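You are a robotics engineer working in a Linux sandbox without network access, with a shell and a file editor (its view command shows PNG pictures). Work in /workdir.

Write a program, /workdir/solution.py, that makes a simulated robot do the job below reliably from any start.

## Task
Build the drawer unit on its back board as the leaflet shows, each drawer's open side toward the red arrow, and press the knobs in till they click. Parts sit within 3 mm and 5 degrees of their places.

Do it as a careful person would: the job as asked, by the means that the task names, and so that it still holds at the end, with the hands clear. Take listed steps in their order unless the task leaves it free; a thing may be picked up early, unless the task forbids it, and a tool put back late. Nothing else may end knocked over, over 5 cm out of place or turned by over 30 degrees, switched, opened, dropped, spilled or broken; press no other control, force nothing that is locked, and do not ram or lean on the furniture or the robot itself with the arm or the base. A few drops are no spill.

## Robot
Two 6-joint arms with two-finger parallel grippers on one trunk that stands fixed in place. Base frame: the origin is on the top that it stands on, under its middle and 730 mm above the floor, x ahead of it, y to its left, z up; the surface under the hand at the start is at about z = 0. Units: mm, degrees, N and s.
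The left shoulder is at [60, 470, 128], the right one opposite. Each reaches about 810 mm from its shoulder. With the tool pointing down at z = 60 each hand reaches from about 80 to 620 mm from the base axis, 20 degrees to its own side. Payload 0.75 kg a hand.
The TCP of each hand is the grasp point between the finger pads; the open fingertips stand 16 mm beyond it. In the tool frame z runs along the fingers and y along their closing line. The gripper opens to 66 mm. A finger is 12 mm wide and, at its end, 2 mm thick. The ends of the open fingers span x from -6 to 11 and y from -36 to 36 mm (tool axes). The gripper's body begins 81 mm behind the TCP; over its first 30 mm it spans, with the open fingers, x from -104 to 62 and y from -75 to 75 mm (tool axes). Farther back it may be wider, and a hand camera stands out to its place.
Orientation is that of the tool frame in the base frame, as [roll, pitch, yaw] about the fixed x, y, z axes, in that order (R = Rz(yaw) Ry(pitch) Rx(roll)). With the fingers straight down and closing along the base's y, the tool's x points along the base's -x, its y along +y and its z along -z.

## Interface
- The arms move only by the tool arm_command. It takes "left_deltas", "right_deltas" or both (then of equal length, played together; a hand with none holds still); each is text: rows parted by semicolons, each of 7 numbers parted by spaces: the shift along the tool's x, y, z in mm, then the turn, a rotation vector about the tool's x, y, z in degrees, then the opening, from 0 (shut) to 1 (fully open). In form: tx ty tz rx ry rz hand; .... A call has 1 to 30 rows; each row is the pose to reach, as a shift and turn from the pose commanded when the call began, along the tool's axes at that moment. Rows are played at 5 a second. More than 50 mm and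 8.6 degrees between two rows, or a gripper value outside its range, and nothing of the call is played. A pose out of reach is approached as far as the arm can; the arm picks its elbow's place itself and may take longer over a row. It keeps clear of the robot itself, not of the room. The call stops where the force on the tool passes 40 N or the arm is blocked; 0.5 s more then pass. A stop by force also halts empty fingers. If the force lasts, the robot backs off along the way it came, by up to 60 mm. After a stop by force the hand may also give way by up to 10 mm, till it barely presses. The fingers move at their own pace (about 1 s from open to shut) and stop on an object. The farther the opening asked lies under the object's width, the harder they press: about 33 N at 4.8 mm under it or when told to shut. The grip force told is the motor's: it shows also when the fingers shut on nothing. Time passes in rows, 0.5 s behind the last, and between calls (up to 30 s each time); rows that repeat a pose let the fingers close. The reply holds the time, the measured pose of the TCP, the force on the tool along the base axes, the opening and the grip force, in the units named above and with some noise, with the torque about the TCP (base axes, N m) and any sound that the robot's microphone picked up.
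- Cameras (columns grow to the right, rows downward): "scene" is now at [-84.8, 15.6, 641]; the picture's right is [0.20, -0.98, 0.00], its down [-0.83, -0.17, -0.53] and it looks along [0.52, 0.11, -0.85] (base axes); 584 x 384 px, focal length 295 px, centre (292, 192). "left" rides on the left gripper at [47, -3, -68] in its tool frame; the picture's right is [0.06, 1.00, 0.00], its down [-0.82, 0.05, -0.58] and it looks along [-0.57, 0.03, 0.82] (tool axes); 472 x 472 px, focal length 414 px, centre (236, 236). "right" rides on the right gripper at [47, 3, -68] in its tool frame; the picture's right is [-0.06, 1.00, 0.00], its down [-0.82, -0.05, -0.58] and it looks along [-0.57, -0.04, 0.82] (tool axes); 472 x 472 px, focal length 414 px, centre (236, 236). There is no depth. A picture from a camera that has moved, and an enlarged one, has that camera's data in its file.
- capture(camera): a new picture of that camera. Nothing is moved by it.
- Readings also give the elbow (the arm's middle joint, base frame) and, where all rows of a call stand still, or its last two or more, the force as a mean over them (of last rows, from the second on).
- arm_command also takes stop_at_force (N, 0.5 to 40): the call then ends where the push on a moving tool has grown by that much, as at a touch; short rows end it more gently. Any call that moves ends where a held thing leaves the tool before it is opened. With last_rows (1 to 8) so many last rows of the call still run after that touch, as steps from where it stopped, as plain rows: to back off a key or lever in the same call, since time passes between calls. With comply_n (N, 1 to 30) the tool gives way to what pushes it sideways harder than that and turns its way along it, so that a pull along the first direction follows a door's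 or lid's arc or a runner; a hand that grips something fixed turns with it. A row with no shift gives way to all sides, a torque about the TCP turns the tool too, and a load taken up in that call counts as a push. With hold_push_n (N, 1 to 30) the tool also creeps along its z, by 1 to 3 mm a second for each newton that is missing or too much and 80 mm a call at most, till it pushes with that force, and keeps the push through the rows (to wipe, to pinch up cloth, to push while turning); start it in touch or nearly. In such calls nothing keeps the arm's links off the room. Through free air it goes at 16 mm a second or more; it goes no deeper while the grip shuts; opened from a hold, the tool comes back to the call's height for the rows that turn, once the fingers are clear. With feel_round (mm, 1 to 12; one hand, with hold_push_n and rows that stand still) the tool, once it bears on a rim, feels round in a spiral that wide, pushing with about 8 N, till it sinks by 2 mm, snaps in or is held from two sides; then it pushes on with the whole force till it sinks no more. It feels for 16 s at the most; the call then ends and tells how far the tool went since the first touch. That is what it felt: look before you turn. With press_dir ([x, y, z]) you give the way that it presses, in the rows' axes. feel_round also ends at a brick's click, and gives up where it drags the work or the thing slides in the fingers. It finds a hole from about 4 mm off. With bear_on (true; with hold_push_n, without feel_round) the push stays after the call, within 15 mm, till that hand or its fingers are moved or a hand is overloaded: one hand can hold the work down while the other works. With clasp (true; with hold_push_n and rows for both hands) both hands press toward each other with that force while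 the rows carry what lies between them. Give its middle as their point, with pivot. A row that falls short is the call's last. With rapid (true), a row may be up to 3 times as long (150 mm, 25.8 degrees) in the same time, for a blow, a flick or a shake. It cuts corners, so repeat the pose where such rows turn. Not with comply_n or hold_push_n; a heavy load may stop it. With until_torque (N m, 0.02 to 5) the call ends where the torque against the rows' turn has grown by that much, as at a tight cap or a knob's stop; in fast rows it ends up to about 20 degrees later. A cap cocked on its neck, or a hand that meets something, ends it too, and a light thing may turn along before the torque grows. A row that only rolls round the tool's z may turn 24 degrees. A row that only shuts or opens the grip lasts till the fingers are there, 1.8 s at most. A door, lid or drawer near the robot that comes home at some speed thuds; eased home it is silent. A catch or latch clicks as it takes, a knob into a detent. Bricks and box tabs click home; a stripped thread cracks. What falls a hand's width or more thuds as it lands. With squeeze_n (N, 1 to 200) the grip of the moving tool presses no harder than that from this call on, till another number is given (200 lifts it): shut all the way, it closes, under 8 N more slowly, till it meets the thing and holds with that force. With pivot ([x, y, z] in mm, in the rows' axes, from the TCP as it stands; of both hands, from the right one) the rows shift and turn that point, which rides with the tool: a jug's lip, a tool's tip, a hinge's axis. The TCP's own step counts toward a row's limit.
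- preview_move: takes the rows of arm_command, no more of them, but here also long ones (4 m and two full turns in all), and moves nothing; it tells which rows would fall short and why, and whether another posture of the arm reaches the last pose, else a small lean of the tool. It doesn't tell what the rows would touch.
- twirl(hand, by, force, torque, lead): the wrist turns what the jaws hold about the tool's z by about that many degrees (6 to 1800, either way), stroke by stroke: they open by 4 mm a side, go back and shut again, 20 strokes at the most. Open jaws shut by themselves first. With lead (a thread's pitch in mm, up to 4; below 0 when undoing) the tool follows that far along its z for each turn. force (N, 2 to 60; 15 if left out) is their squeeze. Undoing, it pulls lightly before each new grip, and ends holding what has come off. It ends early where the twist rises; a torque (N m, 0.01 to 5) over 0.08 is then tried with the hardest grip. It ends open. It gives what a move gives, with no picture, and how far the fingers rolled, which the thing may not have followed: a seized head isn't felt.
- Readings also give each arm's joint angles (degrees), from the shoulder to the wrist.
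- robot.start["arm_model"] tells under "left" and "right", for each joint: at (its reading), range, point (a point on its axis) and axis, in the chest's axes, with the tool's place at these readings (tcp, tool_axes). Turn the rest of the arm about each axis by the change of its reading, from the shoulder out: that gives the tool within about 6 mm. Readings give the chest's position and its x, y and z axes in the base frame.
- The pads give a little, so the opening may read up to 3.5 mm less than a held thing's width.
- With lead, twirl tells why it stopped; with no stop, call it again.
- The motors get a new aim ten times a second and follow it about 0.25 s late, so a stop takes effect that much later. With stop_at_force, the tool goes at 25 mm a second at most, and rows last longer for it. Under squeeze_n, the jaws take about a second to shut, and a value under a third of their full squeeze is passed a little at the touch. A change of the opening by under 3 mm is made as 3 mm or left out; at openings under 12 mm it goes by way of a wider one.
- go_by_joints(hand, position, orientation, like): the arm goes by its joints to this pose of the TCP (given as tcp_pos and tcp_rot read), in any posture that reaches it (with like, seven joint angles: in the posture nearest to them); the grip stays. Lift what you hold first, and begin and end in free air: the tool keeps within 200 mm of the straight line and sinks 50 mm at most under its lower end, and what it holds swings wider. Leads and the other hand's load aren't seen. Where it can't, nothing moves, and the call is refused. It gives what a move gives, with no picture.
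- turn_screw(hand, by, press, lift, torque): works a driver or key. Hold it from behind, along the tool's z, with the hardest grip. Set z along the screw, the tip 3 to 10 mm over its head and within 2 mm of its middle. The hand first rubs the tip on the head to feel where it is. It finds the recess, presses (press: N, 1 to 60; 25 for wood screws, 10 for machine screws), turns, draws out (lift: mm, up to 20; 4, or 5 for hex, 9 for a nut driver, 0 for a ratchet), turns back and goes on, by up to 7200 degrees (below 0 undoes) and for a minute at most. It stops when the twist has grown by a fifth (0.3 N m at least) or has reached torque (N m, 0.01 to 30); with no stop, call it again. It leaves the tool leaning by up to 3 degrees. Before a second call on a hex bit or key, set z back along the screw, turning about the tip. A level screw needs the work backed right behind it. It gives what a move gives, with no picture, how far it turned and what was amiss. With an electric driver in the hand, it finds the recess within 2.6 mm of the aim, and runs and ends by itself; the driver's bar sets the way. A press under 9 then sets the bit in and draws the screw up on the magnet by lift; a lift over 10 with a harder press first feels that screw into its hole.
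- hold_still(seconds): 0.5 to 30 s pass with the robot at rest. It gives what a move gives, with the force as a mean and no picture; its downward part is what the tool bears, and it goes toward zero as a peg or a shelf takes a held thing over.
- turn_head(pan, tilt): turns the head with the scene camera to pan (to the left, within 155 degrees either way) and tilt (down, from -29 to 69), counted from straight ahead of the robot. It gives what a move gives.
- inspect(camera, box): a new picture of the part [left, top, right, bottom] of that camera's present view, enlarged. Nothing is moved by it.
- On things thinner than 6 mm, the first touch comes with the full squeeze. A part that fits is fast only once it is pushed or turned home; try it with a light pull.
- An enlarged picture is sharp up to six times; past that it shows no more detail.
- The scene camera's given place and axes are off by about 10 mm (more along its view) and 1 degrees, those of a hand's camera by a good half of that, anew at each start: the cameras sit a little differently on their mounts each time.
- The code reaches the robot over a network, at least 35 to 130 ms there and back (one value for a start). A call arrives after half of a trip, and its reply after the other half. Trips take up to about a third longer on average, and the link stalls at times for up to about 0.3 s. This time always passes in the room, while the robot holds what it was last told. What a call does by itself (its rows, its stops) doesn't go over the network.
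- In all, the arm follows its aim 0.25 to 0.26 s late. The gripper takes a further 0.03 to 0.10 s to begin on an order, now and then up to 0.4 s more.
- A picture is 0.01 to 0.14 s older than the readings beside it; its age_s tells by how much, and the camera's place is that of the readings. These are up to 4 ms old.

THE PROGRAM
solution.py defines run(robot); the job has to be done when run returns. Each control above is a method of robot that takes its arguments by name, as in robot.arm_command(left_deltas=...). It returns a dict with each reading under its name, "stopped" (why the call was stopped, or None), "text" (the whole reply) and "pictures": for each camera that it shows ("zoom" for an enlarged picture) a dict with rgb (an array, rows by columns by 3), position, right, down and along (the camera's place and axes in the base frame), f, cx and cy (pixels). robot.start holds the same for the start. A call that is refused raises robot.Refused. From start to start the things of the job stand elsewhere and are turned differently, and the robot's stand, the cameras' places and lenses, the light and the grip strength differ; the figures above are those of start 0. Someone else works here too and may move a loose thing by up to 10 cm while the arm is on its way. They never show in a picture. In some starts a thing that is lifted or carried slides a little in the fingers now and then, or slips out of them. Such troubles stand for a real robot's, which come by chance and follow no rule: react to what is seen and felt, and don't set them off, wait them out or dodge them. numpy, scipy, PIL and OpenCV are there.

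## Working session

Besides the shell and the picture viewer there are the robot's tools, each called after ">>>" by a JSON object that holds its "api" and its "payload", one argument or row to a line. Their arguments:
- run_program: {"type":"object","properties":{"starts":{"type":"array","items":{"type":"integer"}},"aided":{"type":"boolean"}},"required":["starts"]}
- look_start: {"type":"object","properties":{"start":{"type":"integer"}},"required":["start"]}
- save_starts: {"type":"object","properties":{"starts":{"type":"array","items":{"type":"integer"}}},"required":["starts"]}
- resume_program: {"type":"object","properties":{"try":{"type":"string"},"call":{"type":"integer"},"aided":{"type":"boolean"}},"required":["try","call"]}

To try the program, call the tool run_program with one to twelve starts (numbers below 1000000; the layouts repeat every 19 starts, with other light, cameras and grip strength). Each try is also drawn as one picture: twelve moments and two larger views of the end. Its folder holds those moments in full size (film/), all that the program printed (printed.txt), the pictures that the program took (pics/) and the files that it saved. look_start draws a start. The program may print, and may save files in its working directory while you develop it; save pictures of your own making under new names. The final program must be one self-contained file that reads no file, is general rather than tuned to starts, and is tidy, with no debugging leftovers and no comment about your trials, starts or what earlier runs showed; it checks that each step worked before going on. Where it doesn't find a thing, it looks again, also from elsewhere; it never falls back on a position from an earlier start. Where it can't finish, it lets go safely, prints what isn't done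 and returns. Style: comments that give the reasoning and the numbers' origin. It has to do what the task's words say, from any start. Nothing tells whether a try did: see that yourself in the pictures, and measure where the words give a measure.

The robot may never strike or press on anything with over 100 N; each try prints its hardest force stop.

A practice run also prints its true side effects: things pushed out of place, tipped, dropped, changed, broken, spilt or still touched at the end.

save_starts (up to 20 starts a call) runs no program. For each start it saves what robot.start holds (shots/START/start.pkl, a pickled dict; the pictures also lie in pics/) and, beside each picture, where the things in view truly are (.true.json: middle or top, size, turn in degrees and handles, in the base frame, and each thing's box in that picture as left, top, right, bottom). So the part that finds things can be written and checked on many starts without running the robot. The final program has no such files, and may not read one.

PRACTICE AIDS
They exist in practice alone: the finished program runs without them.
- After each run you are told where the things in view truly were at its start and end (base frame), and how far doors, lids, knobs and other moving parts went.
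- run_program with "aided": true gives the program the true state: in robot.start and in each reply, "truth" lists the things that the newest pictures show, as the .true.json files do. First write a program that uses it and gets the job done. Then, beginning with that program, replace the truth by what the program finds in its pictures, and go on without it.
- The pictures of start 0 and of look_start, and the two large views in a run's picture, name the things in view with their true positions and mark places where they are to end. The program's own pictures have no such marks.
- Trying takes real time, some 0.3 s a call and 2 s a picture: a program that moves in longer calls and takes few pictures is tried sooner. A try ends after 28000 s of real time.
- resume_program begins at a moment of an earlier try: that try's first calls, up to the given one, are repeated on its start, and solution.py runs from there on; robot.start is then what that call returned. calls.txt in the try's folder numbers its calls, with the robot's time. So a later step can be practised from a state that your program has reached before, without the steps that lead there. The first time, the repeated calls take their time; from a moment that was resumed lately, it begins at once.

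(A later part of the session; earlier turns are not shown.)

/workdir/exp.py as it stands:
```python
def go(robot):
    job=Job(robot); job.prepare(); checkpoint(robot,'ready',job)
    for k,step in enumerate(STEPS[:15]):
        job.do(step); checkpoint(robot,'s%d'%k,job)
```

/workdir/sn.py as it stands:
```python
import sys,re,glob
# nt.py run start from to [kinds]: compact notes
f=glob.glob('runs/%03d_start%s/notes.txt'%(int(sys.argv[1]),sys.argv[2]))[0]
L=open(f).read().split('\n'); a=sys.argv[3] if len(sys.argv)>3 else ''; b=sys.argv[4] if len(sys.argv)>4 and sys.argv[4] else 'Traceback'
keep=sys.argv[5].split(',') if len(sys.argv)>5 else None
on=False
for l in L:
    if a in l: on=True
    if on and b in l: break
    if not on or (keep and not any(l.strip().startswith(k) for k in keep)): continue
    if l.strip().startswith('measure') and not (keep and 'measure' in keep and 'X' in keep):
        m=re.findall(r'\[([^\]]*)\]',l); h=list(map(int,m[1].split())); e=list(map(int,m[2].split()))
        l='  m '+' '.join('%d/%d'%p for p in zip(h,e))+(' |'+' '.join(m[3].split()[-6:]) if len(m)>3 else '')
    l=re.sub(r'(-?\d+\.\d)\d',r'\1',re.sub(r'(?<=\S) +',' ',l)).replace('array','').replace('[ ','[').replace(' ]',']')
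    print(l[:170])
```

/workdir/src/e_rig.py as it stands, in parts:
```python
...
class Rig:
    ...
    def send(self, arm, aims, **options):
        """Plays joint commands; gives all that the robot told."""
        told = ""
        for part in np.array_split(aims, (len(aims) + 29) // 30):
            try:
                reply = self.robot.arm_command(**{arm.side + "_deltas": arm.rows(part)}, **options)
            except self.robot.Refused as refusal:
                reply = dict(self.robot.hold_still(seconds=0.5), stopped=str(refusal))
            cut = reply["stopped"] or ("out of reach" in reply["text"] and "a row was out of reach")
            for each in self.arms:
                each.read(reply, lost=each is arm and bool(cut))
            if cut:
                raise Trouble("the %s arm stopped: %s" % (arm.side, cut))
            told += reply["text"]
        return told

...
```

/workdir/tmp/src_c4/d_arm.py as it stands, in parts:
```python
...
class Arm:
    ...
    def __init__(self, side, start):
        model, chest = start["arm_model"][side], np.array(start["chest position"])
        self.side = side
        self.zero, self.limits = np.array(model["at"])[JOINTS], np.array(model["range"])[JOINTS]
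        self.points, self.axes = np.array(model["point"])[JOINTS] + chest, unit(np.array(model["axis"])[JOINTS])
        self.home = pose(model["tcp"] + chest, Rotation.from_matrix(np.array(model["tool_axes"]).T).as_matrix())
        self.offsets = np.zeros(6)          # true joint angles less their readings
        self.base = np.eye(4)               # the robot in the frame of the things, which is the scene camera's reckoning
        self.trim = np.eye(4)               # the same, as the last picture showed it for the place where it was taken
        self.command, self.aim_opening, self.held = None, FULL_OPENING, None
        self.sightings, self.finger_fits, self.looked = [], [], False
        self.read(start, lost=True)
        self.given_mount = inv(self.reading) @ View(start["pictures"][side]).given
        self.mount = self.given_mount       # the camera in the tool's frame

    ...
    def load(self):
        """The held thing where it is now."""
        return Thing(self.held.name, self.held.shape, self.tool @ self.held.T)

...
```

```bash
cd /workdir && cat > t.py <<'E'
from dv import *
for s,ns in ((0,(290,305)),(12,(279,288)),(15,(62,63))):
    log=pickle.load(open('runs/017_start%d/calls.pkl'%s,'rb'))
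    for k,c in enumerate(log):
        if c[0] in ns:
            t=c[3]['text']; i=t.find('out of reach'); prev=[x for x in log[:k] if x[1]=='arm_command'][-1]
            print(s,c[0],c[3]['stopped'],'|',t[max(0,i-200):i+200].replace('\n',' / '),'| q',c[3]['left_joint angles'],'prev',prev[3]['left_joint angles'],'rows',c[2]['left_deltas'].count(';')+1)
print(pickle.load(open('runs/017_start0/start.pkl','rb'))['arm_model']['left']['range'])
E
python3 t.py; python3 sn.py 17 2 'plan short' 'drawers' 'played,off,FAULT,insert,at grip,width,TROUBLE'
```

```text
0 290 None | 7.9, -4.0] / left_torque: [-0.31, 0.04, -0.11] / left_grip_width: 50.4 / left_finger_force: 33.4 / left_joint angles: [76.3, -18.9, 0.0, 121.5, -16.1, 65.4, -106.5] / left_elbow: [49.9, 510.1, 431.0] / left hand out of reach, approached as far as the arm can: row 13 (row 13: the arm would meet the robot's body; short by 7.0 mm and 4.0 degrees) / right_tcp_pos: [298.2, -468.0, 260.3] / right_tcp_rot: [179.3, -0.5, | q [76.3, -18.9, 0.0, 121.5, -16.1, 65.4, -106.5] prev [74.8, -20.2, 0.0, 118.1, -12.8, 68.9, -109.4] rows 18
0 305 None | 6.5, -3.8] / left_torque: [-0.32, 0.03, -0.07] / left_grip_width: 50.4 / left_finger_force: 33.2 / left_joint angles: [76.3, -19.1, 0.0, 121.6, -16.4, 65.3, -106.5] / left_elbow: [49.9, 510.8, 431.0] / left hand out of reach, approached as far as the arm can: row 13 (row 13: the arm would meet the robot's body; short by 6.0 mm and 3.0 degrees) / right_tcp_pos: [298.2, -468.0, 260.3] / right_tcp_rot: [179.3, -0.5, | q [76.3, -19.1, 0.0, 121.6, -16.4, 65.3, -106.5] prev [74.9, -20.4, 0.0, 116.4, -13.2, 70.7, -109.8] rows 18
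12 279 None | [3.8, -14.2, 2.5] / left_torque: [0.26, 0.13, -0.04] / left_grip_width: 65.9 / left_finger_force: 0.0 / left_joint angles: [76.5, 1.8, 0.0, 102.7, -0.8, 81.5, 30.7] / left_elbow: [76.2, 402.8, 426.1] / left hand out of reach, approached as far as the arm can: row 7 (row 7: the arm would meet the robot's body; short by 29.0 mm and 3.0 degrees) / right_tcp_pos: [297.6, -464.8, 261.8] / right_tcp_rot: [179.1, -0.6,  | q [76.5, 1.8, 0.0, 102.7, -0.8, 81.5, 30.7] prev [45.2, 16.2, 0.0, 79.9, 0.9, 97.2, 15.4] rows 14
12 288 None | [0.9, -1.6, 5.8] / left_torque: [0.24, 0.04, -0.05] / left_grip_width: 65.9 / left_finger_force: 0.0 / left_joint angles: [76.4, -9.5, 0.0, 113.1, -1.5, 77.9, 33.1] / left_elbow: [62.0, 461.0, 434.1] / left hand out of reach, approached as far as the arm can: row 12 (row 12: the arm would meet the robot's body; short by 19.0 mm and 2.0 degrees) / right_tcp_pos: [297.6, -464.8, 261.8] / right_tcp_rot: [179.1, -0.5 | q [76.4, -9.5, 0.0, 113.1, -1.5, 77.9, 33.1] prev [-0.4, -23.4, 0.0, 106.9, -1.5, 97.7, 0.9] rows 19
15 62 None |  -18.3, 1.7] / left_torque: [0.17, 0.27, -0.04] / left_grip_width: 11.0 / left_finger_force: 32.8 / left_joint angles: [76.8, 44.9, 0.0, 50.6, -10.9, 81.7, -100.6] / left_elbow: [117.9, 223.1, 298.9] / left hand out of reach, approached as far as the arm can: row 20 (row 20: the arm would meet the robot's body; short by 4.0 mm and 1.0 degrees) / right_tcp_pos: [307.4, -477.9, 260.2] / right_tcp_rot: [-174.9, 0.9, | q [76.8, 44.9, 0.0, 50.6, -10.9, 81.7, -100.6] prev [75.4, 32.4, 0.0, 69.0, -7.8, 64.0, -97.7] rows 27
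15 63 None |  -16.3, 0.1] / left_torque: [0.22, 0.22, -0.03] / left_grip_width: 11.0 / left_finger_force: 33.2 / left_joint angles: [76.8, 44.9, 0.0, 50.6, -10.9, 81.7, -100.6] / left_elbow: [117.9, 223.1, 298.9] / left hand out of reach, approached as far as the arm can: row 1 (row 1: the arm would meet the robot's body; short by 7.0 mm and 1.0 degrees) / right_tcp_pos: [307.4, -477.9, 260.2] / right_tcp_rot: [-174.9, 0.9, - | q [76.8, 44.9, 0.0, 50.6, -10.9, 81.7, -100.6] prev [76.8, 44.9, 0.0, 50.6, -10.9, 81.7, -100.6] rows 14
[[-175.0, 175.0], [-104.0, 70.0], [0.0, 0.0], [2.0, 178.0], [-175.0, 175.0], [-105.0, 126.0], [-175.0, 175.0]]
  at grip [0.5 -0.4 2.2 0.3 0.3 -0.0]
  width 4.8
insert short divider [(0, 0), (0, 0), (0, 0), (0, 0)] t 293.6
  played [-1.6 1.6 74.6 -14.3 5.2 0.7] [7.7 -15.1 4.]
  off [-2.9 1.0 74.5 -14.9 5.3 0.9]
  played [-0.2 0.7 68.8 -0.0 0.1 0.3] [0.5 0.1 -1.7]
  off [-3.1 0.6 69.1 0.0 1.4 0.3]
  FAULT 1 0.9
insert short divider [(0, 0), (0, 0), (0, 0), (0, 0)] t 314.9
  played [-1.1 2.0 73.4 -14.3 5.3 0.5] [8.5 -16.9 2.9]
  off [-3.6 1.3 74.9 -15.1 6.7 0.8]
  played [0.2 -0.0 68.3 -0.1 0.1 0.0] [1.7 -4.3 1.8]
  off [-4.6 0.7 69.2 0.6 5.0 -0.1]
  FAULT 1 0.8
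insert short divider [(0, 0), (0, 0), (0, 0), (0, 0)] t 331.6
  played [3.3 2.4 74.9 -14.6 -5.1 -0.4] [6.9 -17.1 2.7]
  off [2.8 0.7 75.1 -15.7 -5.2 0.2]
  played [-0.3 -1.9 72.2 -0.7 -0.3 0.0] [3.1 -11.9 10.4]
  off [3.0 -0.1 69.9 0.5 -4.7 -0.5]
  FAULT 1 0.8
insert short divider [(0, 0), (0, 0), (0, 0), (0, 0)] t 346.5
  played [2.4 1.0 74.8 -14.5 -5.0 -0.4] [7.1 -15.1 2.7]
  off [-0.2 0.5 75.0 -15.0 -2.9 0.0]
  played [-0.2 0.3 67.9 0.0 -0.1 0.4] [1.8 -4.6 0.4]
  off [0.1 0.7 65.9 0.0 -0.4 -0.1]
  played [4.8 -1.6 34.1 -0.6 -0.5 0.2] [5.3 -9.8 18.3]
  off [1.7 0.7 34.5 0.8 1.2 -0.2]
  played [4.2 -0.7 33.7 -0.7 -0.7 -0.0] [5.7 -8.1 9.1]
  off [2.6 -0.2 33.8 -0.7 0.2 -0.3]
  played [3.7 -0.1 33.8 -0.5 -0.5 0.0] [6. -12.4 8.8]
  off [3.0 -0.1 34.0 -0.7 0.4 -0.0]
  played [4.1 -0.1 33.9 -0.5 -0.6 0.1] [7. -12.3 6.9]
  off [3.4 -0.1 33.7 -0.6 -0.4 0.1]
insert short divider [(1, 0), (1, 0), (2, 0), (2, 0)] t 383.4
  played [-1.6 2.5 74.6 -14.2 5.3 0.4] [5.2 -12.6 2.4]
  off [-3.3 2. 73.2 -14.3 6.1 0.6]
  played [3.5 -0.5 71.8 -0.4 -0.0 -0.0] [5.8 -13.6 9.2]
  off [3.7 -0.4 61.7 0.4 0.4 0.1]
  FAULT 1 -2.7
insert short divider [(6, 8), (6, 8), (11, 16), (11, 16)] t 398.2
TROUBLE the unit or the held part isn't where it should be t 400.7 call 250
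```

```bash
cd /workdir && cat > t.py <<'E'
from dv import *
for f in sorted(glob.glob('runs/*/calls.pkl')):
    log=pickle.load(open(f,'rb')); m={}
    for side in('left','right'):
        q=[c[3][side+'_joint angles'] for c in log if side+'_joint angles' in c[3]]
        if q: m[side]=max(q,key=lambda q:q[0])
    if any(v[0]>72 for v in m.values()): print(f[5:-10],{k:v for k,v in m.items() if v[0]>72})
s=pickle.load(open('runs/017_start0/start.pkl','rb')); print(s['arm_model']['left']); print(s['arm_model']['right']['axis'][0], s['arm_model']['right']['point'][0])
E
python3 t.py; grep -rl "robot's body" runs/*/calls.txt | head
```

```text
013_start7 {'right': [76.2, -23.5, 0.0, 134.4, -4.8, 39.7, 9.6]}
015_start0 {'left': [75.0, -0.1, 0.0, 118.7, 0.9, 62.7, -25.9]}
015_start15 {'left': [72.2, 22.1, 0.0, 64.8, 5.3, 94.9, 71.6]}
015_start2 {'left': [75.4, 4.7, 0.0, 89.7, -1.8, 85.0, 73.0]}
016_start0 {'left': [74.9, 0.2, 0.0, 119.2, 0.7, 62.2, -26.4]}
016_start15 {'left': [76.5, 48.4, 0.0, 37.0, -14.0, 93.1, 75.4]}
016_start2 {'left': [75.6, 4.9, 0.0, 89.5, -1.6, 85.1, 73.2]}
017_start0 {'left': [76.5, -19.6, 0.0, 115.5, -15.6, 72.2, -108.1]}
017_start12 {'left': [76.5, 1.8, 0.0, 102.7, -0.8, 81.5, 30.7]}
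017_start15 {'left': [76.8, 44.9, 0.0, 50.6, -10.9, 81.7, -100.6]}
017_start2 {'left': [75.4, 4.9, 0.0, 89.7, -1.7, 85.1, 73.0]}
{'at': [33.3, 4.04, 0.0, 87.51, -0.06, 89.1, 33.25], 'range': [[-175.0, 175.0], [-104.0, 70.0], [0.0, 0.0], [2.0, 178.0], [-175.0, 175.0], [-105.0, 126.0], [-175.0, 175.0]], 'point': [[60.0, 470.0, -48.0], [60.0, 470.0, 0.0], [60.0, 470.0, 0.0], [127.3, 425.8, 295.1], [294.4, 316.0, 289.7], [378.0, 261.1, 287.0], [377.1, 261.9, 182.3]], 'axis': [[0.0, 0.0, -1.0], [0.549, 0.8358, 0.0], [0.0, 0.0, 0.0], [0.549, 0.8358, 0.0], [-0.8355, 0.5488, 0.027], [0.549, 0.8358, 0.0011], [0.0088, -0.007, 0.9999]], 'slides': [False, False, False, False, False, False, False], 'tcp': [376.3, 262.6, 87.3], 'tool_axes': [[-1.0, 0.0, 0.008], [0.0001, 1.0, 0.007], [-0.008, 0.007, -0.9999]]}
[0.0, 0.0, 1.0] [60.0, -470.0, -48.0]
```

View /workdir/runs/017_start12/film.png

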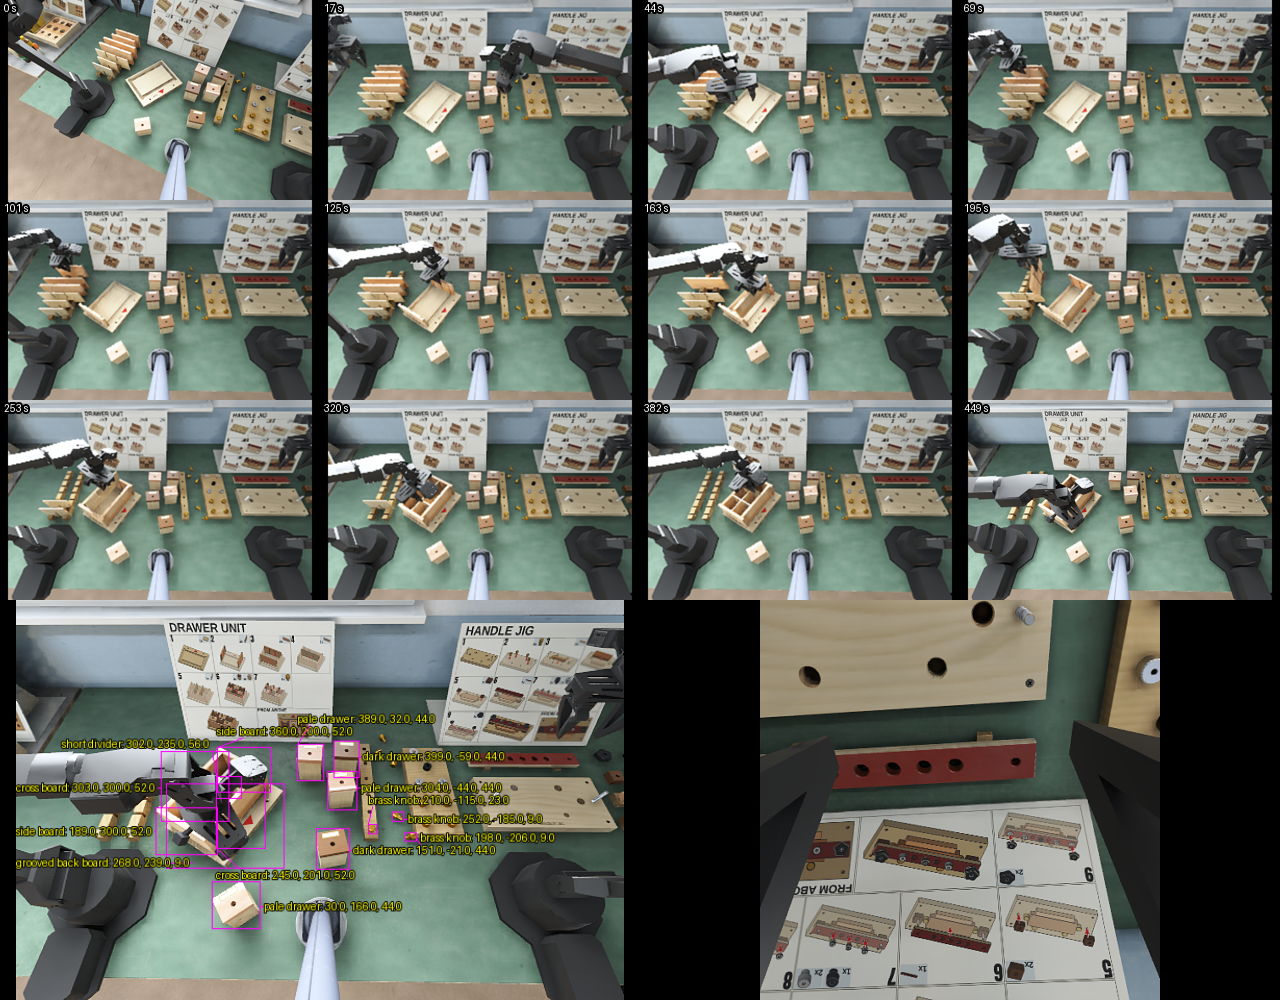

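```bash
cd /workdir && wc -l src/* && cat build.sh
```

```text
   68 src/a_geom.py
  202 src/b_shapes.py
  252 src/c_vision.py
  224 src/d_arm.py
  258 src/e_rig.py
   82 src/f_find.py
  156 src/g_kinds.py
  153 src/h_survey.py
  113 src/i_plan.py
  318 src/j_job.py
 1826 total
#!/bin/bash
# build.sh [exp.py]: with an argument, a development build
cd /workdir
if [ -n "$1" ]; then cat src/[a-y]_*.py devrec.py "$1" > solution.py; else cat src/[a-z]_*.py > solution.py; fi
python3 -m py_compile solution.py && wc -l solution.py
```

```bash
cd /workdir && cat src/a_geom.py src/b_shapes.py src/d_arm.py
```

```text
from collections import namedtuple
from functools import lru_cache

import numpy as np
import cv2
from scipy.ndimage import gaussian_filter1d
from scipy.optimize import least_squares
from scipy.spatial.transform import Rotation

# ---------------------------------------------------------------- poses
# A pose is a 4 x 4 matrix; lengths are in mm, angles in degrees.


def pose(position=(0, 0, 0), rotation=np.eye(3)):
    T = np.eye(4)
    T[:3, :3], T[:3, 3] = rotation, position
    return T


def shift(x=0.0, y=0.0, z=0.0):
    return pose((x, y, z))


def turn(x=0.0, y=0.0, z=0.0):
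    """The pose of a rotation vector."""
    return pose(rotation=cv2.Rodrigues(np.radians([x, y, z]))[0])


def inv(T):
    return pose(-T[:3, :3].T @ T[:3, 3], T[:3, :3].T)


def apply(T, points):
    return np.asarray(points, float) @ T[:3, :3].T + T[:3, 3]


def to_step(T):
    """Shift and rotation vector of a pose, as six numbers."""
    return np.r_[T[:3, 3], Rotation.from_matrix(T[:3, :3]).as_rotvec(degrees=True)]


def from_step(step):
    return shift(*step[:3]) @ turn(*step[3:])


def unit(v):
    v = np.asarray(v, float)
    return v / np.maximum(np.linalg.norm(v, axis=-1, keepdims=True), 1e-12)


def wrap(angle):
    return (angle + 180.0) % 360.0 - 180.0


def heading(T):
    return np.degrees(np.arctan2(T[1, 0], T[0, 0]))


def lean(T):
    """How far the z axis of a pose stands off the vertical."""
    return np.degrees(np.arccos(np.clip(T[2, 2], -1, 1)))


def flat(x, y, yaw, z=0.0):
    return shift(x, y, z) @ turn(z=yaw)


DOWN = turn(y=180)      # the tool pointing down, its camera looking along the base's x


# ---------------------------------------------------------------- the kit's shapes
class Shape:
    """The edges that a camera can see of a thing, and boxes that stand for its bulk."""

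    def __init__(self):
        self.samples = np.zeros((0, 13))    # point, direction, the two faces' normals, rounding (-1: smooth)
        self.boxes = []

    def edge(self, a, b, first, second, rounding=0.0, margin=1.2, spacing=1.5):
        a, b = np.array(a, float), np.array(b, float)
        length = np.linalg.norm(b - a)
        margin = min(margin, 0.35 * length)
        along = np.linspace(margin, length - margin, max(5, int(length / spacing)))
        rest = np.r_[unit(b - a), first, second, rounding]
        rows = np.c_[a + along[:, None] * rest[:3], np.tile(rest, (len(along), 1))]
        self.samples = np.r_[self.samples, rows]
        return self

    def prism(self, outline, low, high, frame=np.eye(4), rounding=0.0):
        """The edges of an anticlockwise outline, drawn out along the frame's z."""
        corners = np.array(outline, float)
        sides = unit(np.roll(corners, -1, 0) - corners)
        normals = np.c_[sides[:, 1], -sides[:, 0], 0 * sides[:, 0]] @ frame[:3, :3].T
        for i, (a, b) in enumerate(zip(corners, np.roll(corners, -1, 0))):
            for z, up in ((low, -1), (high, 1)):
                self.edge(apply(frame, [*a, z]), apply(frame, [*b, z]), normals[i], up * frame[:3, 2], rounding)
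            if sides[i - 1, 0] * sides[i, 1] > sides[i - 1, 1] * sides[i, 0]:       # an outer corner
                self.edge(apply(frame, [*a, low]), apply(frame, [*a, high]), normals[i - 1], normals[i], rounding)
        return self

    def mark(self, outline, z):
        """A figure that is painted on a face that looks up."""
        for a, b in zip(outline, outline[1:] + outline[:1]):
            self.edge([*a, z], [*b, z], UP, UP, margin=0.8, spacing=1.0)
        return self

    def ring(self, x, y, z, radius, count=24):
        angles = np.radians(np.arange(count) * 360 / count)
        out, zero = np.c_[np.cos(angles), np.sin(angles), 0 * angles], np.zeros((count, 1))
        rows = np.c_[[x, y, z] + radius * out, np.cross(UP, out), zero + UP, zero + UP, zero]
        self.samples = np.r_[self.samples, rows]
        return self

    def lathe(self, profile, count=36):
        """A body turned about z from (radius, z) corners. Its lengthwise edges count only as outlines."""
        corners = np.array(profile, float)
        sides = unit(np.diff(corners, axis=0))
        normals = np.r_[[-UP], np.c_[sides[:, 1], 0 * sides[:, 1], -sides[:, 0]], [UP]]
        points = np.c_[corners[:, 0], 0 * corners[:, 0], corners[:, 1]]
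        section, before, after = Shape(), turn(z=-180 / count), turn(z=180 / count)
        for k, point in enumerate(points):
            if k and sides[k - 1, 1] > 0:
                section.edge(points[k - 1], point, apply(before, normals[k]), apply(after, normals[k]), -1, 0.5, 0.8)
            if np.cross(normals[k + 1], normals[k])[1] > 0:     # an outer corner
                section.samples = np.r_[section.samples, [[*point, 0, 1, 0, *normals[k], *normals[k + 1], 0]]]
        for k in range(count):
            turned = apply(turn(z=k * 360 / count), section.samples[:, :12].reshape(-1, 3)).reshape(-1, 12)
            self.samples = np.r_[self.samples, np.c_[turned, section.samples[:, 12]]]
        return self

    def box(self, low, high):
        self.boxes.append(np.sort(np.array([low, high], float), axis=0))
        return self

    def block(self, x, y, low, high):
        return self.prism(rectangle(x, y), low, high, rounding=0.6).box([-x, -y, low], [x, y, high])

    def add(self, shape, T=np.eye(4)):
        """Takes in a shape that stands square to this one."""
        directions = (shape.samples[:, 3:12].reshape(-1, 3) @ T[:3, :3].T).reshape(-1, 9)
        self.samples = np.r_[self.samples, np.c_[apply(T, shape.samples[:, :3]), directions, shape.samples[:, 12]]]
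        for box in shape.boxes:
            self.box(*apply(T, box))
        return self

    @lru_cache(maxsize=None)
    def corners(self):
        return np.array([[box[i, 0], box[j, 1], box[k, 2]] for box in self.boxes for i, j, k in np.ndindex(2, 2, 2)])

    @lru_cache(maxsize=None)
    def cloud(self, spacing=12.0):
        """Points all over the boxes' faces."""
        points = []
        for low, high in self.boxes:
            counts = np.ceil((high - low) / spacing).astype(int)
            grid = np.indices(counts + 1).reshape(3, -1).T / counts
            points.append(low + (high - low) * grid[((grid == 0) | (grid == 1)).any(1)])
        return np.concatenate(points)


def rectangle(x, y, middle=(0, 0)):
    return [(middle[0] + i * x, middle[1] + j * y) for i, j in ((-1, -1), (1, -1), (1, 1), (-1, 1))]


UP = np.array([0.0, 0.0, 1.0])

# All sizes were measured on the kit's parts in enlarged pictures. The unit's frame lies on the back
# board's upper face, in the middle between the grooves: x along the cross boards, y toward the arrow.
BACK_THICK, GROOVE_DEPTH, WALL_TOP = 18.0, 8.0, 75.0
SIDE_X, CROSS_Y, DIVIDER_X = 99.0, 57.0, 32.0
PLAY = 0.25             # on each side of a board in its groove


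def back_board_shape():
    shape = Shape().prism(rectangle(115, 92.5, (0, 12.5)), -BACK_THICK, 0, rounding=0.6)
    inner, outer, end = SIDE_X - 6 - PLAY, SIDE_X + 6 + PLAY, 71 + PLAY
    near, far = CROSS_Y - 6 - PLAY, CROSS_Y + 6 + PLAY
    for s in (1, -1):
        shape.edge([s * outer, -end, 0], [s * outer, end, 0], UP, [-s, 0, 0])
        shape.edge([s * inner, -near, 0], [s * inner, near, 0], UP, [s, 0, 0])
        shape.edge([-inner, s * near, 0], [inner, s * near, 0], UP, [0, s, 0])
        shape.edge([-inner, s * far, 0], [inner, s * far, 0], UP, [0, -s, 0])
        for t in (1, -1):
            shape.edge([s * inner, t * end, 0], [s * outer, t * end, 0], UP, [0, -t, 0])
            shape.edge([s * inner, t * far, 0], [s * inner, t * end, 0], UP, [s, 0, 0])
        shape.box([s * outer, -80, -GROOVE_DEPTH], [s * 115, 105, 0])
        shape.box([-inner, s * far, -GROOVE_DEPTH], [inner, s * end, 0])
    shape.box([-115, end, -GROOVE_DEPTH], [115, 105, 0]).box([-115, -80, -GROOVE_DEPTH], [115, -end, 0])
    shape.box([-inner, -near, -GROOVE_DEPTH], [inner, near, 0])
    shape.box([-115, -80, -BACK_THICK], [115, 105, -GROOVE_DEPTH])
    return shape.mark([(-17.3, 76.5), (17.3, 76.5), (0, 97.7)], 0)


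# A board's frame lies in the middle of its lower edge: x along it, z up, its grooves on the side of +y.
def grooved_shape(length, grooves):
    outline = [(-length / 2, -6), (length / 2, -6), (length / 2, 6)]
    for middle, width in sorted(grooves, reverse=True):
        a, b = middle + width / 2 + PLAY, middle - width / 2 - PLAY
        outline += [(a, 6), (a, 2.25), (b, 2.25), (b, 6)]
    shape = Shape().prism(outline + [(-length / 2, 6)], 0, 83, rounding=0.6)
    ends = [p[0] for p in outline[2:] if p[1] == 6] + [-length / 2]
    for a, b in zip(ends[::2], ends[1::2]):
        shape.box([a, 2.25, 0], [b, 6, 83])
    return shape.box([-length / 2, -6, 0], [length / 2, 2.25, 83])


def divider_shape(length, slots, from_top):
    """A 6 mm board with slots through half its height."""
    half, lower, upper, shape = length / 2, [], [], Shape()
    cuts = [x + s * (3 + PLAY) for x in slots for s in (-1, 1)]
    for a, b in zip(cuts[::2], cuts[1::2]):
        if from_top:
            upper = [(b, 75), (b, 37.25), (a, 37.25), (a, 75)] + upper
        else:
            lower += [(a, 0), (a, 37.75), (b, 37.75), (b, 0)]
    for a, b in zip([-half] + cuts[1::2], cuts[::2] + [half]):
        shape.box([a, -3, 0], [b, 3, 75])
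    shape.box([-half, -3, 0 if from_top else 37.75], [half, 3, 37.25 if from_top else 75])
    outline = [(-half, 0)] + lower + [(half, 0), (half, 75)] + upper + [(-half, 75)]
    return shape.prism(outline, -3, 3, turn(x=90), rounding=0.6)


BACK_BOARD = back_board_shape()
SIDE_BOARD = grooved_shape(142, [(-CROSS_Y, 12), (0, 6), (CROSS_Y, 12)])
CROSS_BOARD = grooved_shape(193, [(-DIVIDER_X, 6), (DIVIDER_X, 6)])
LONG_DIVIDER = divider_shape(193, [-DIVIDER_X, DIVIDER_X], True)
SHORT_DIVIDER = divider_shape(109, [0], False)

# The rack holds the boards upright, 8 mm above the table and 41 mm apart.
RACK_ORDER = [("short divider", SHORT_DIVIDER)] * 2 + [("long divider", LONG_DIVIDER)] \
    + [("cross board", CROSS_BOARD)] * 2 + [("side board", SIDE_BOARD)] * 2
RACK_PLACES = [flat(41 * (k - 3), 0, -90, 8) for k in range(7)]
RACK = Shape()
for (_, board), place in zip(RACK_ORDER, RACK_PLACES):
    RACK.add(board, place)

# A drawer stands on its back, with its front up; its label and its open side lie toward +y.
FRONT_LOW, FRONT_TOP, HOLE_Y = 75.5, 88.5, -5.0
DRAWER_FRONT = Shape().mark(rectangle(30.3, 25.3), FRONT_TOP).mark(rectangle(16.5, 4.05, (0, 16.65)), FRONT_TOP) \
    .ring(0, HOLE_Y, FRONT_TOP, 5.1)
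DRAWER = Shape().block(28.5, 23.5, 0, FRONT_LOW).block(30.5, 25.5, FRONT_LOW, FRONT_TOP) \
    .mark(rectangle(16.5, 4.05, (0, 16.65)), FRONT_TOP).ring(0, HOLE_Y, FRONT_TOP, 5.1)

# A knob's frame lies at the tip of its 8 mm peg, z toward its head.
PEG, KNOB_TOP, KNOB_RADIUS = 8.0, 26.0, 9.0
KNOB = Shape().lathe([(3, 0), (4, 1), (4, 8), (6, 8), (5, 14), (8, 14), (9, 15), (9, 24), (7, 26)]) \
    .box([-6.3, -6.3, 15], [6.3, 6.3, 25]).box([-8.3, -3.4, 15], [8.3, 3.4, 25]).box([-3.4, -8.3, 15], [3.4, 8.3, 25]) \
    .box([-2.8, -2.8, 1], [2.8, 2.8, 15])
LYING = shift(z=KNOB_RADIUS) @ turn(y=-90) @ shift(z=-13)       # a knob on its side, its peg toward +x
STANDING = shift(z=10)                                          # a knob in the strip

# What stands about: the knobs' strip, the tray of the kit next door, the leaflet and the cameras' pole.
STRIP = Shape().block(145, 16, 0, 17)
for k in range(6):
    STRIP.ring(50 * k - 125, 0, 17, 5.2)
TRAY = Shape().block(130, 55, 0, 23).box([-120, -45, 23], [120, 45, 42])
LEAFLET_LEAN = turn(y=30)
LEAFLET = Shape().prism(rectangle(0.5, 211, (0.5, 0)), 0, 305).box([0, -211, 0], [1, 211, 305])
POLE = Shape().box([-48, -48, 0], [48, 48, 20])
for z in range(0, 400, 80):         # it leans back to the head's axis, 160 mm behind its foot
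    POLE.box([-45 - 0.27 * z, -25, z], [25 - 0.27 * z, 25, z + 80])


class Thing:
    def __init__(self, name, shape, T):
        self.name, self.shape, self.T, self.colour = name, shape, T, None

    @property
    def corners(self):
        return apply(self.T, self.shape.corners())


# ---------------------------------------------------------------- one arm
JOINTS = [0, 1, 3, 4, 5, 6]         # of the seven readings, the third never moves
# The joints' servo, measured by comparing commands with readings: degrees of give for each N m,
# degrees of sag for each N m of the arm's own weight, and the degrees by which friction holds a joint back.
GIVE = np.array([0.3, 0.46, 0.28, 1.1, 0.7, 4.0])
SAG = np.array([0.0, -0.175, -0.105, -1.0, -0.5, 0.0])
FRICTION = np.array([0.2, 0.9, 0.5, 0.22, 0.3, 0.33])
FULL_OPENING = 66.0
TIP = 16.0                          # the fingertips beyond the TCP
PAD = np.array([4.5, 0.0, TIP])     # the middle of their ends
FRONT_TIP = np.array([9.0, 0.0, TIP])     # their corner on the camera's side
WRIST = (0.0, 0.0, -199.7)          # where the wrist's axes meet, by the arm's model
FULL_STRETCH = 597.0                # shoulder to wrist: the links' 306 and 300 mm with the elbow still bent by 20 degrees


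def finger_shape(opening):
    """The fingers' outlines as the hand's camera sees them, in the tool's frame (triangulated in its pictures)."""
    shape, to_camera = Shape(), unit([1, 0, -1])
    for s in (1, -1):
        def at(x, y, z):
            return [x, s * (y + opening / 2), z]
        shape.edge(at(10, 0, TIP), at(-1.1, -0.1, 15.8), to_camera, to_camera, spacing=0.5)
        shape.edge(at(-1.1, -0.1, 15.8), at(-17.45, 4.5, -30), to_camera, to_camera, spacing=1)
        shape.edge(at(8.9, 1.44, TIP), at(15.76, 18.03, -20), to_camera, to_camera, spacing=0.6)
    return shape


@lru_cache(maxsize=None)
def hand_shape(opening, camera=False):
    """Boxes round the fingers, which widen toward their roots, and round the gripper's body."""
    shape = Shape()
    for s in (1, -1):
        for z in np.arange(TIP, -60, -6.0):
            back = TIP - z + 6
            shape.box([-1.5 - 0.36 * back, s * (opening / 2 + 0.09 * (back - 6)), z],
                      [10 + 0.2 * back, s * (opening / 2 + min(2 + 0.46 * back, 23)), z - 6])
    if camera:
        shape.box([25, -26, -56], [68, 26, -115])
    return shape.box([-25, -78, -62], [25, 78, -112]).box([-104, -35, -81], [25, 35, -190])


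LINK = Shape().box([-34, -34, 0], [34, 34, 300])        # the upper arm and the forearm, with their motors


class Arm:
    """Knows where a hand truly is, and what to command to bring it somewhere."""

    def __init__(self, side, start):
        model, chest = start["arm_model"][side], np.array(start["chest position"])
        self.side = side
        self.zero, self.limits = np.array(model["at"])[JOINTS], np.array(model["range"])[JOINTS]
        self.points, self.axes = np.array(model["point"])[JOINTS] + chest, unit(np.array(model["axis"])[JOINTS])
        self.home = pose(model["tcp"] + chest, Rotation.from_matrix(np.array(model["tool_axes"]).T).as_matrix())
        self.offsets = np.zeros(6)          # true joint angles less their readings
        self.base = np.eye(4)               # the robot in the frame of the things, which is the scene camera's reckoning
        self.trim = np.eye(4)               # the same, as the last picture showed it for the place where it was taken
        self.command, self.aim_opening, self.held = None, FULL_OPENING, None
        self.sightings, self.finger_fits, self.looked = [], [], False
        self.read(start, lost=True)
        self.given_mount = inv(self.reading) @ View(start["pictures"][side]).given
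        self.mount = self.given_mount       # the camera in the tool's frame

    def chain(self, q):
        """The tool's pose, and a point and the axis of each joint."""
        R, p, points, axes = np.eye(3), np.zeros(3), [], []
        for point, axis, angle in zip(self.points, self.axes, np.radians(q - self.zero)):
            points.append(R @ point + p)
            axes.append(R @ axis)
            R = R @ cv2.Rodrigues(axis * angle)[0]
            p = points[-1] - R @ point
        return pose(p, R) @ self.home, np.array(points), np.array(axes)

    def toward(self, q, goal):
        """How the tool moves with the joints (base axes), and how far it is from a goal."""
        T, points, axes = self.chain(q)
        twist = np.degrees(cv2.Rodrigues(goal[:3, :3] @ T[:3, :3].T)[0].ravel())
        return np.r_[np.radians(np.cross(axes, T[:3, 3] - points)).T, axes.T], np.r_[goal[:3, 3] - T[:3, 3], twist]

    def solve(self, goal, q, margin=4.0):
        """The joint readings near q at which the tool is truly at the goal, or None."""
        q, goal = q + self.offsets, inv(self.trim) @ goal
        for _ in range(25):
            slopes, miss = self.toward(q, goal)
            if abs(miss).max() < 0.003:
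                q = q - self.offsets
                inside = (q > self.limits[:, 0] + margin).all() and (q < self.limits[:, 1] - margin).all()
                return q if inside else None
            step = np.linalg.solve(slopes.T @ slopes + 1e-5 * np.eye(6), slopes.T @ miss)
            q = q + step * min(1.0, 25 / abs(step).max())
        return None

    def stretch(self, goal):
        return np.linalg.norm(apply(goal, WRIST) - self.shoulder)

    def reach(self, goal):
        """Joint readings for a tool pose, with the elbow up and the wrist bent down; None if out of reach."""
        if self.stretch(goal) > FULL_STRETCH:
            return None
        x, y, _ = apply(goal, WRIST) - self.shoulder
        q = np.array([self.axes[0, 2] * np.degrees(np.arctan2(y, x)), 10, 80, 0, 90, 0])
        q[5] = np.sign(self.axes[5] @ self.home[:3, 2]) * heading(inv(self.chain(q)[0]) @ goal)
        q = self.solve(goal, q, margin=-180)
        return None if q is None else self.solve(goal, np.r_[q[:5], wrap(q[5])])

    def sag(self, q):
        """What to add to a command so that the arm comes to rest at q under its own weight."""
        T, p, axes = self.chain(q)
        middles = [p[1] + 0.7 * (p[2] - p[1]), (p[2] + p[3]) / 2, (p[3] + p[4]) / 2, p[4], apply(T, [-10, 0, -115])]
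        weights = np.array([7.7, 3.1, 4.0, 1.1, 5.9])       # N, as usual for an arm of this size
        moments = [axes[j] @ sum(np.cross(m - p[j], [0, 0, -w]) for m, w in zip(middles[max(j - 1, 0):],
                                                                              weights[max(j - 1, 0):]))
                   for j in range(6)]
        return SAG * np.array(moments) / 1000

    def read(self, reply, lost=False):
        """Takes in a reply. After a stop the robot's own commanded pose is lost and has to be reckoned anew."""
        key = self.side + "_"
        self.reading = pose(reply[key + "tcp_pos"], Rotation.from_euler("xyz", reply[key + "tcp_rot"], True).as_matrix())
        self.force, self.opening = np.array(reply[key + "contact_force"]), reply[key + "grip_width"]
        # The joints are told to 0.1 degrees only; the tool's position, told to 0.1 mm, refines them.
        q = np.array(reply[key + "joint angles"])[JOINTS]
        slopes, miss = self.toward(q, self.reading)
        self.q = q + np.linalg.solve(slopes.T @ slopes + np.eye(6), slopes.T @ miss)
        # The force told is what the motors strain against, so it shows how far the command lies ahead.
        _, points, axes = self.chain(self.q)
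        strain = (axes * (np.cross(points[4] - points, self.force) / 1000 + reply[key + "torque"])).sum(1)
        guess = self.chain(self.q + self.sag(self.q) - GIVE * strain)[0]
        self.guesses = 1 if lost else min(self.guesses + 1, 25)         # a running mean evens out their noise
        self.command = guess if lost else self.command @ from_step(to_step(inv(self.command) @ guess) / self.guesses)

    def tool_at(self, q):
        return self.trim @ self.chain(q + self.offsets)[0]

    @property
    def tool(self):
        return self.tool_at(self.q)

    @property
    def shoulder(self):
        return apply(self.base, self.points[1])

    def body(self, q, opening, camera=True):
        """The hand, the forearm and the upper arm at some joint readings."""
        T, points, axes = self.chain(q + self.offsets)
        parts = [Thing("hand", hand_shape(round(opening), camera), self.trim @ T)]
        for start, end in ((points[4], points[2]), (points[2], points[1])):
            along = unit(end - start)
            parts.append(Thing("link", LINK, self.trim @ pose(start, np.c_[np.cross(axes[2], along), axes[2], along])))
        return parts

    @property
    def blinds(self):
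        """What of the arm may be in a camera's way."""
        return self.body(self.q, self.opening, camera=False)

    @property
    def load(self):
        """The held thing where it is now."""
        return Thing(self.held.name, self.held.shape, self.tool @ self.held.T)

    def path(self, goals, q=None, pace=1.0, rows=1):
        """Joint readings, a row apart, along straight lines through the goals; None if out of reach."""
        q = self.q if q is None else q
        here, path = self.tool_at(q), []
        for goal in goals:
            shifting = goal[:3, 3] - here[:3, 3]
            turning = to_step(inv(here) @ goal)[3:]
            # Well inside the 50 mm and 8.6 degrees that a row may take, to leave room for easing in and out.
            count = max(rows, int(np.ceil(max(np.linalg.norm(shifting) / 36, np.linalg.norm(turning) / 6.2) / pace)))
            for k in range(1, count + 1):
                part = k / count - 0.2 * np.sin(2 * np.pi * k / count) / (2 * np.pi)
                last, q = q, self.solve(shift(*(part * shifting)) @ here @ turn(*(part * turning)), q)
                if q is None or abs(q - last).max() > 20:
                    return None
                path.append(q)
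            here = goal
        return path

    def swing(self, goal, hump):
        """A path by the joints to the readings `goal`; it begins and ends with the shoulder's lift by `hump` degrees."""
        def along(count):
            parts = np.arange(1, count + 1) / count
            ways, lifts = (parts - ease * np.sin(2 * np.pi * parts) / (2 * np.pi) for ease in (0.7 if hump else 0.3, 0.3))
            return [self.q + way * (goal - self.q) + hump * np.sin(np.pi * lift) * np.array([0, -1, 0, 0, 1, 0])
                    for way, lift in zip(ways, lifts)]
        trial = along(12)
        return along(max(2, int(np.ceil(13 * max(self.row_share(a, b) for a, b in zip([self.q] + trial, trial))))))

    def row_share(self, a, b):
        """The step between two joint readings, in rows of the largest size allowed."""
        step = to_step(inv(self.chain(a)[0]) @ self.chain(b)[0])
        return max(np.linalg.norm(step[:3]) / 47, np.linalg.norm(step[3:]) / 8.2)

    def pressing_path(self, steps):
        """A path through (tool pose, force, its point, rows): the soft joints are sent as far ahead as gives that force."""
        q, ahead, path = self.q, np.zeros(6), []
        for goal, force, point, rows in steps:
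            part = self.path([goal], q, rows=rows)
            if part is None:
                return None
            q = part[-1]
            _, points, axes = self.chain(q + self.offsets)
            before, ahead = ahead, GIVE * (axes * np.cross(apply(inv(self.base), point) - points, force)).sum(1) / 1000
            path += [each + before + (ahead - before) * (k + 1) / len(part) for k, each in enumerate(part)]
        return path

    def aims(self, path, settle=True):
        """Joint commands for a path: each joint is led by its friction, then left without strain so as not to creep."""
        aims, lead, last = [], np.zeros(6), self.q + self.sag(self.q)
        for before, q in zip([self.q] + path, path):
            lead = np.clip(lead + (q - before) / 0.06, -1, 1)
            aim = q + self.sag(q) + FRICTION * lead
            aims += list(np.linspace(last, aim, 2 + int(self.row_share(last, aim) + (0 if aims else 0.3)))[1:])
            last = aim
        return aims + [last] * 3 + [path[-1] + self.sag(path[-1])] if settle else aims

    def rows(self, aims):
        """The text of rows for joint commands; the last of them becomes the commanded pose."""
        poses = [self.chain(aim)[0] for aim in aims]
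        steps = [to_step(inv(self.command) @ T) for T in poses]
        self.command = poses[-1]
        return ";".join(" ".join("%.3f" % v for v in [*step, self.aim_opening / FULL_OPENING]) for step in steps)
```

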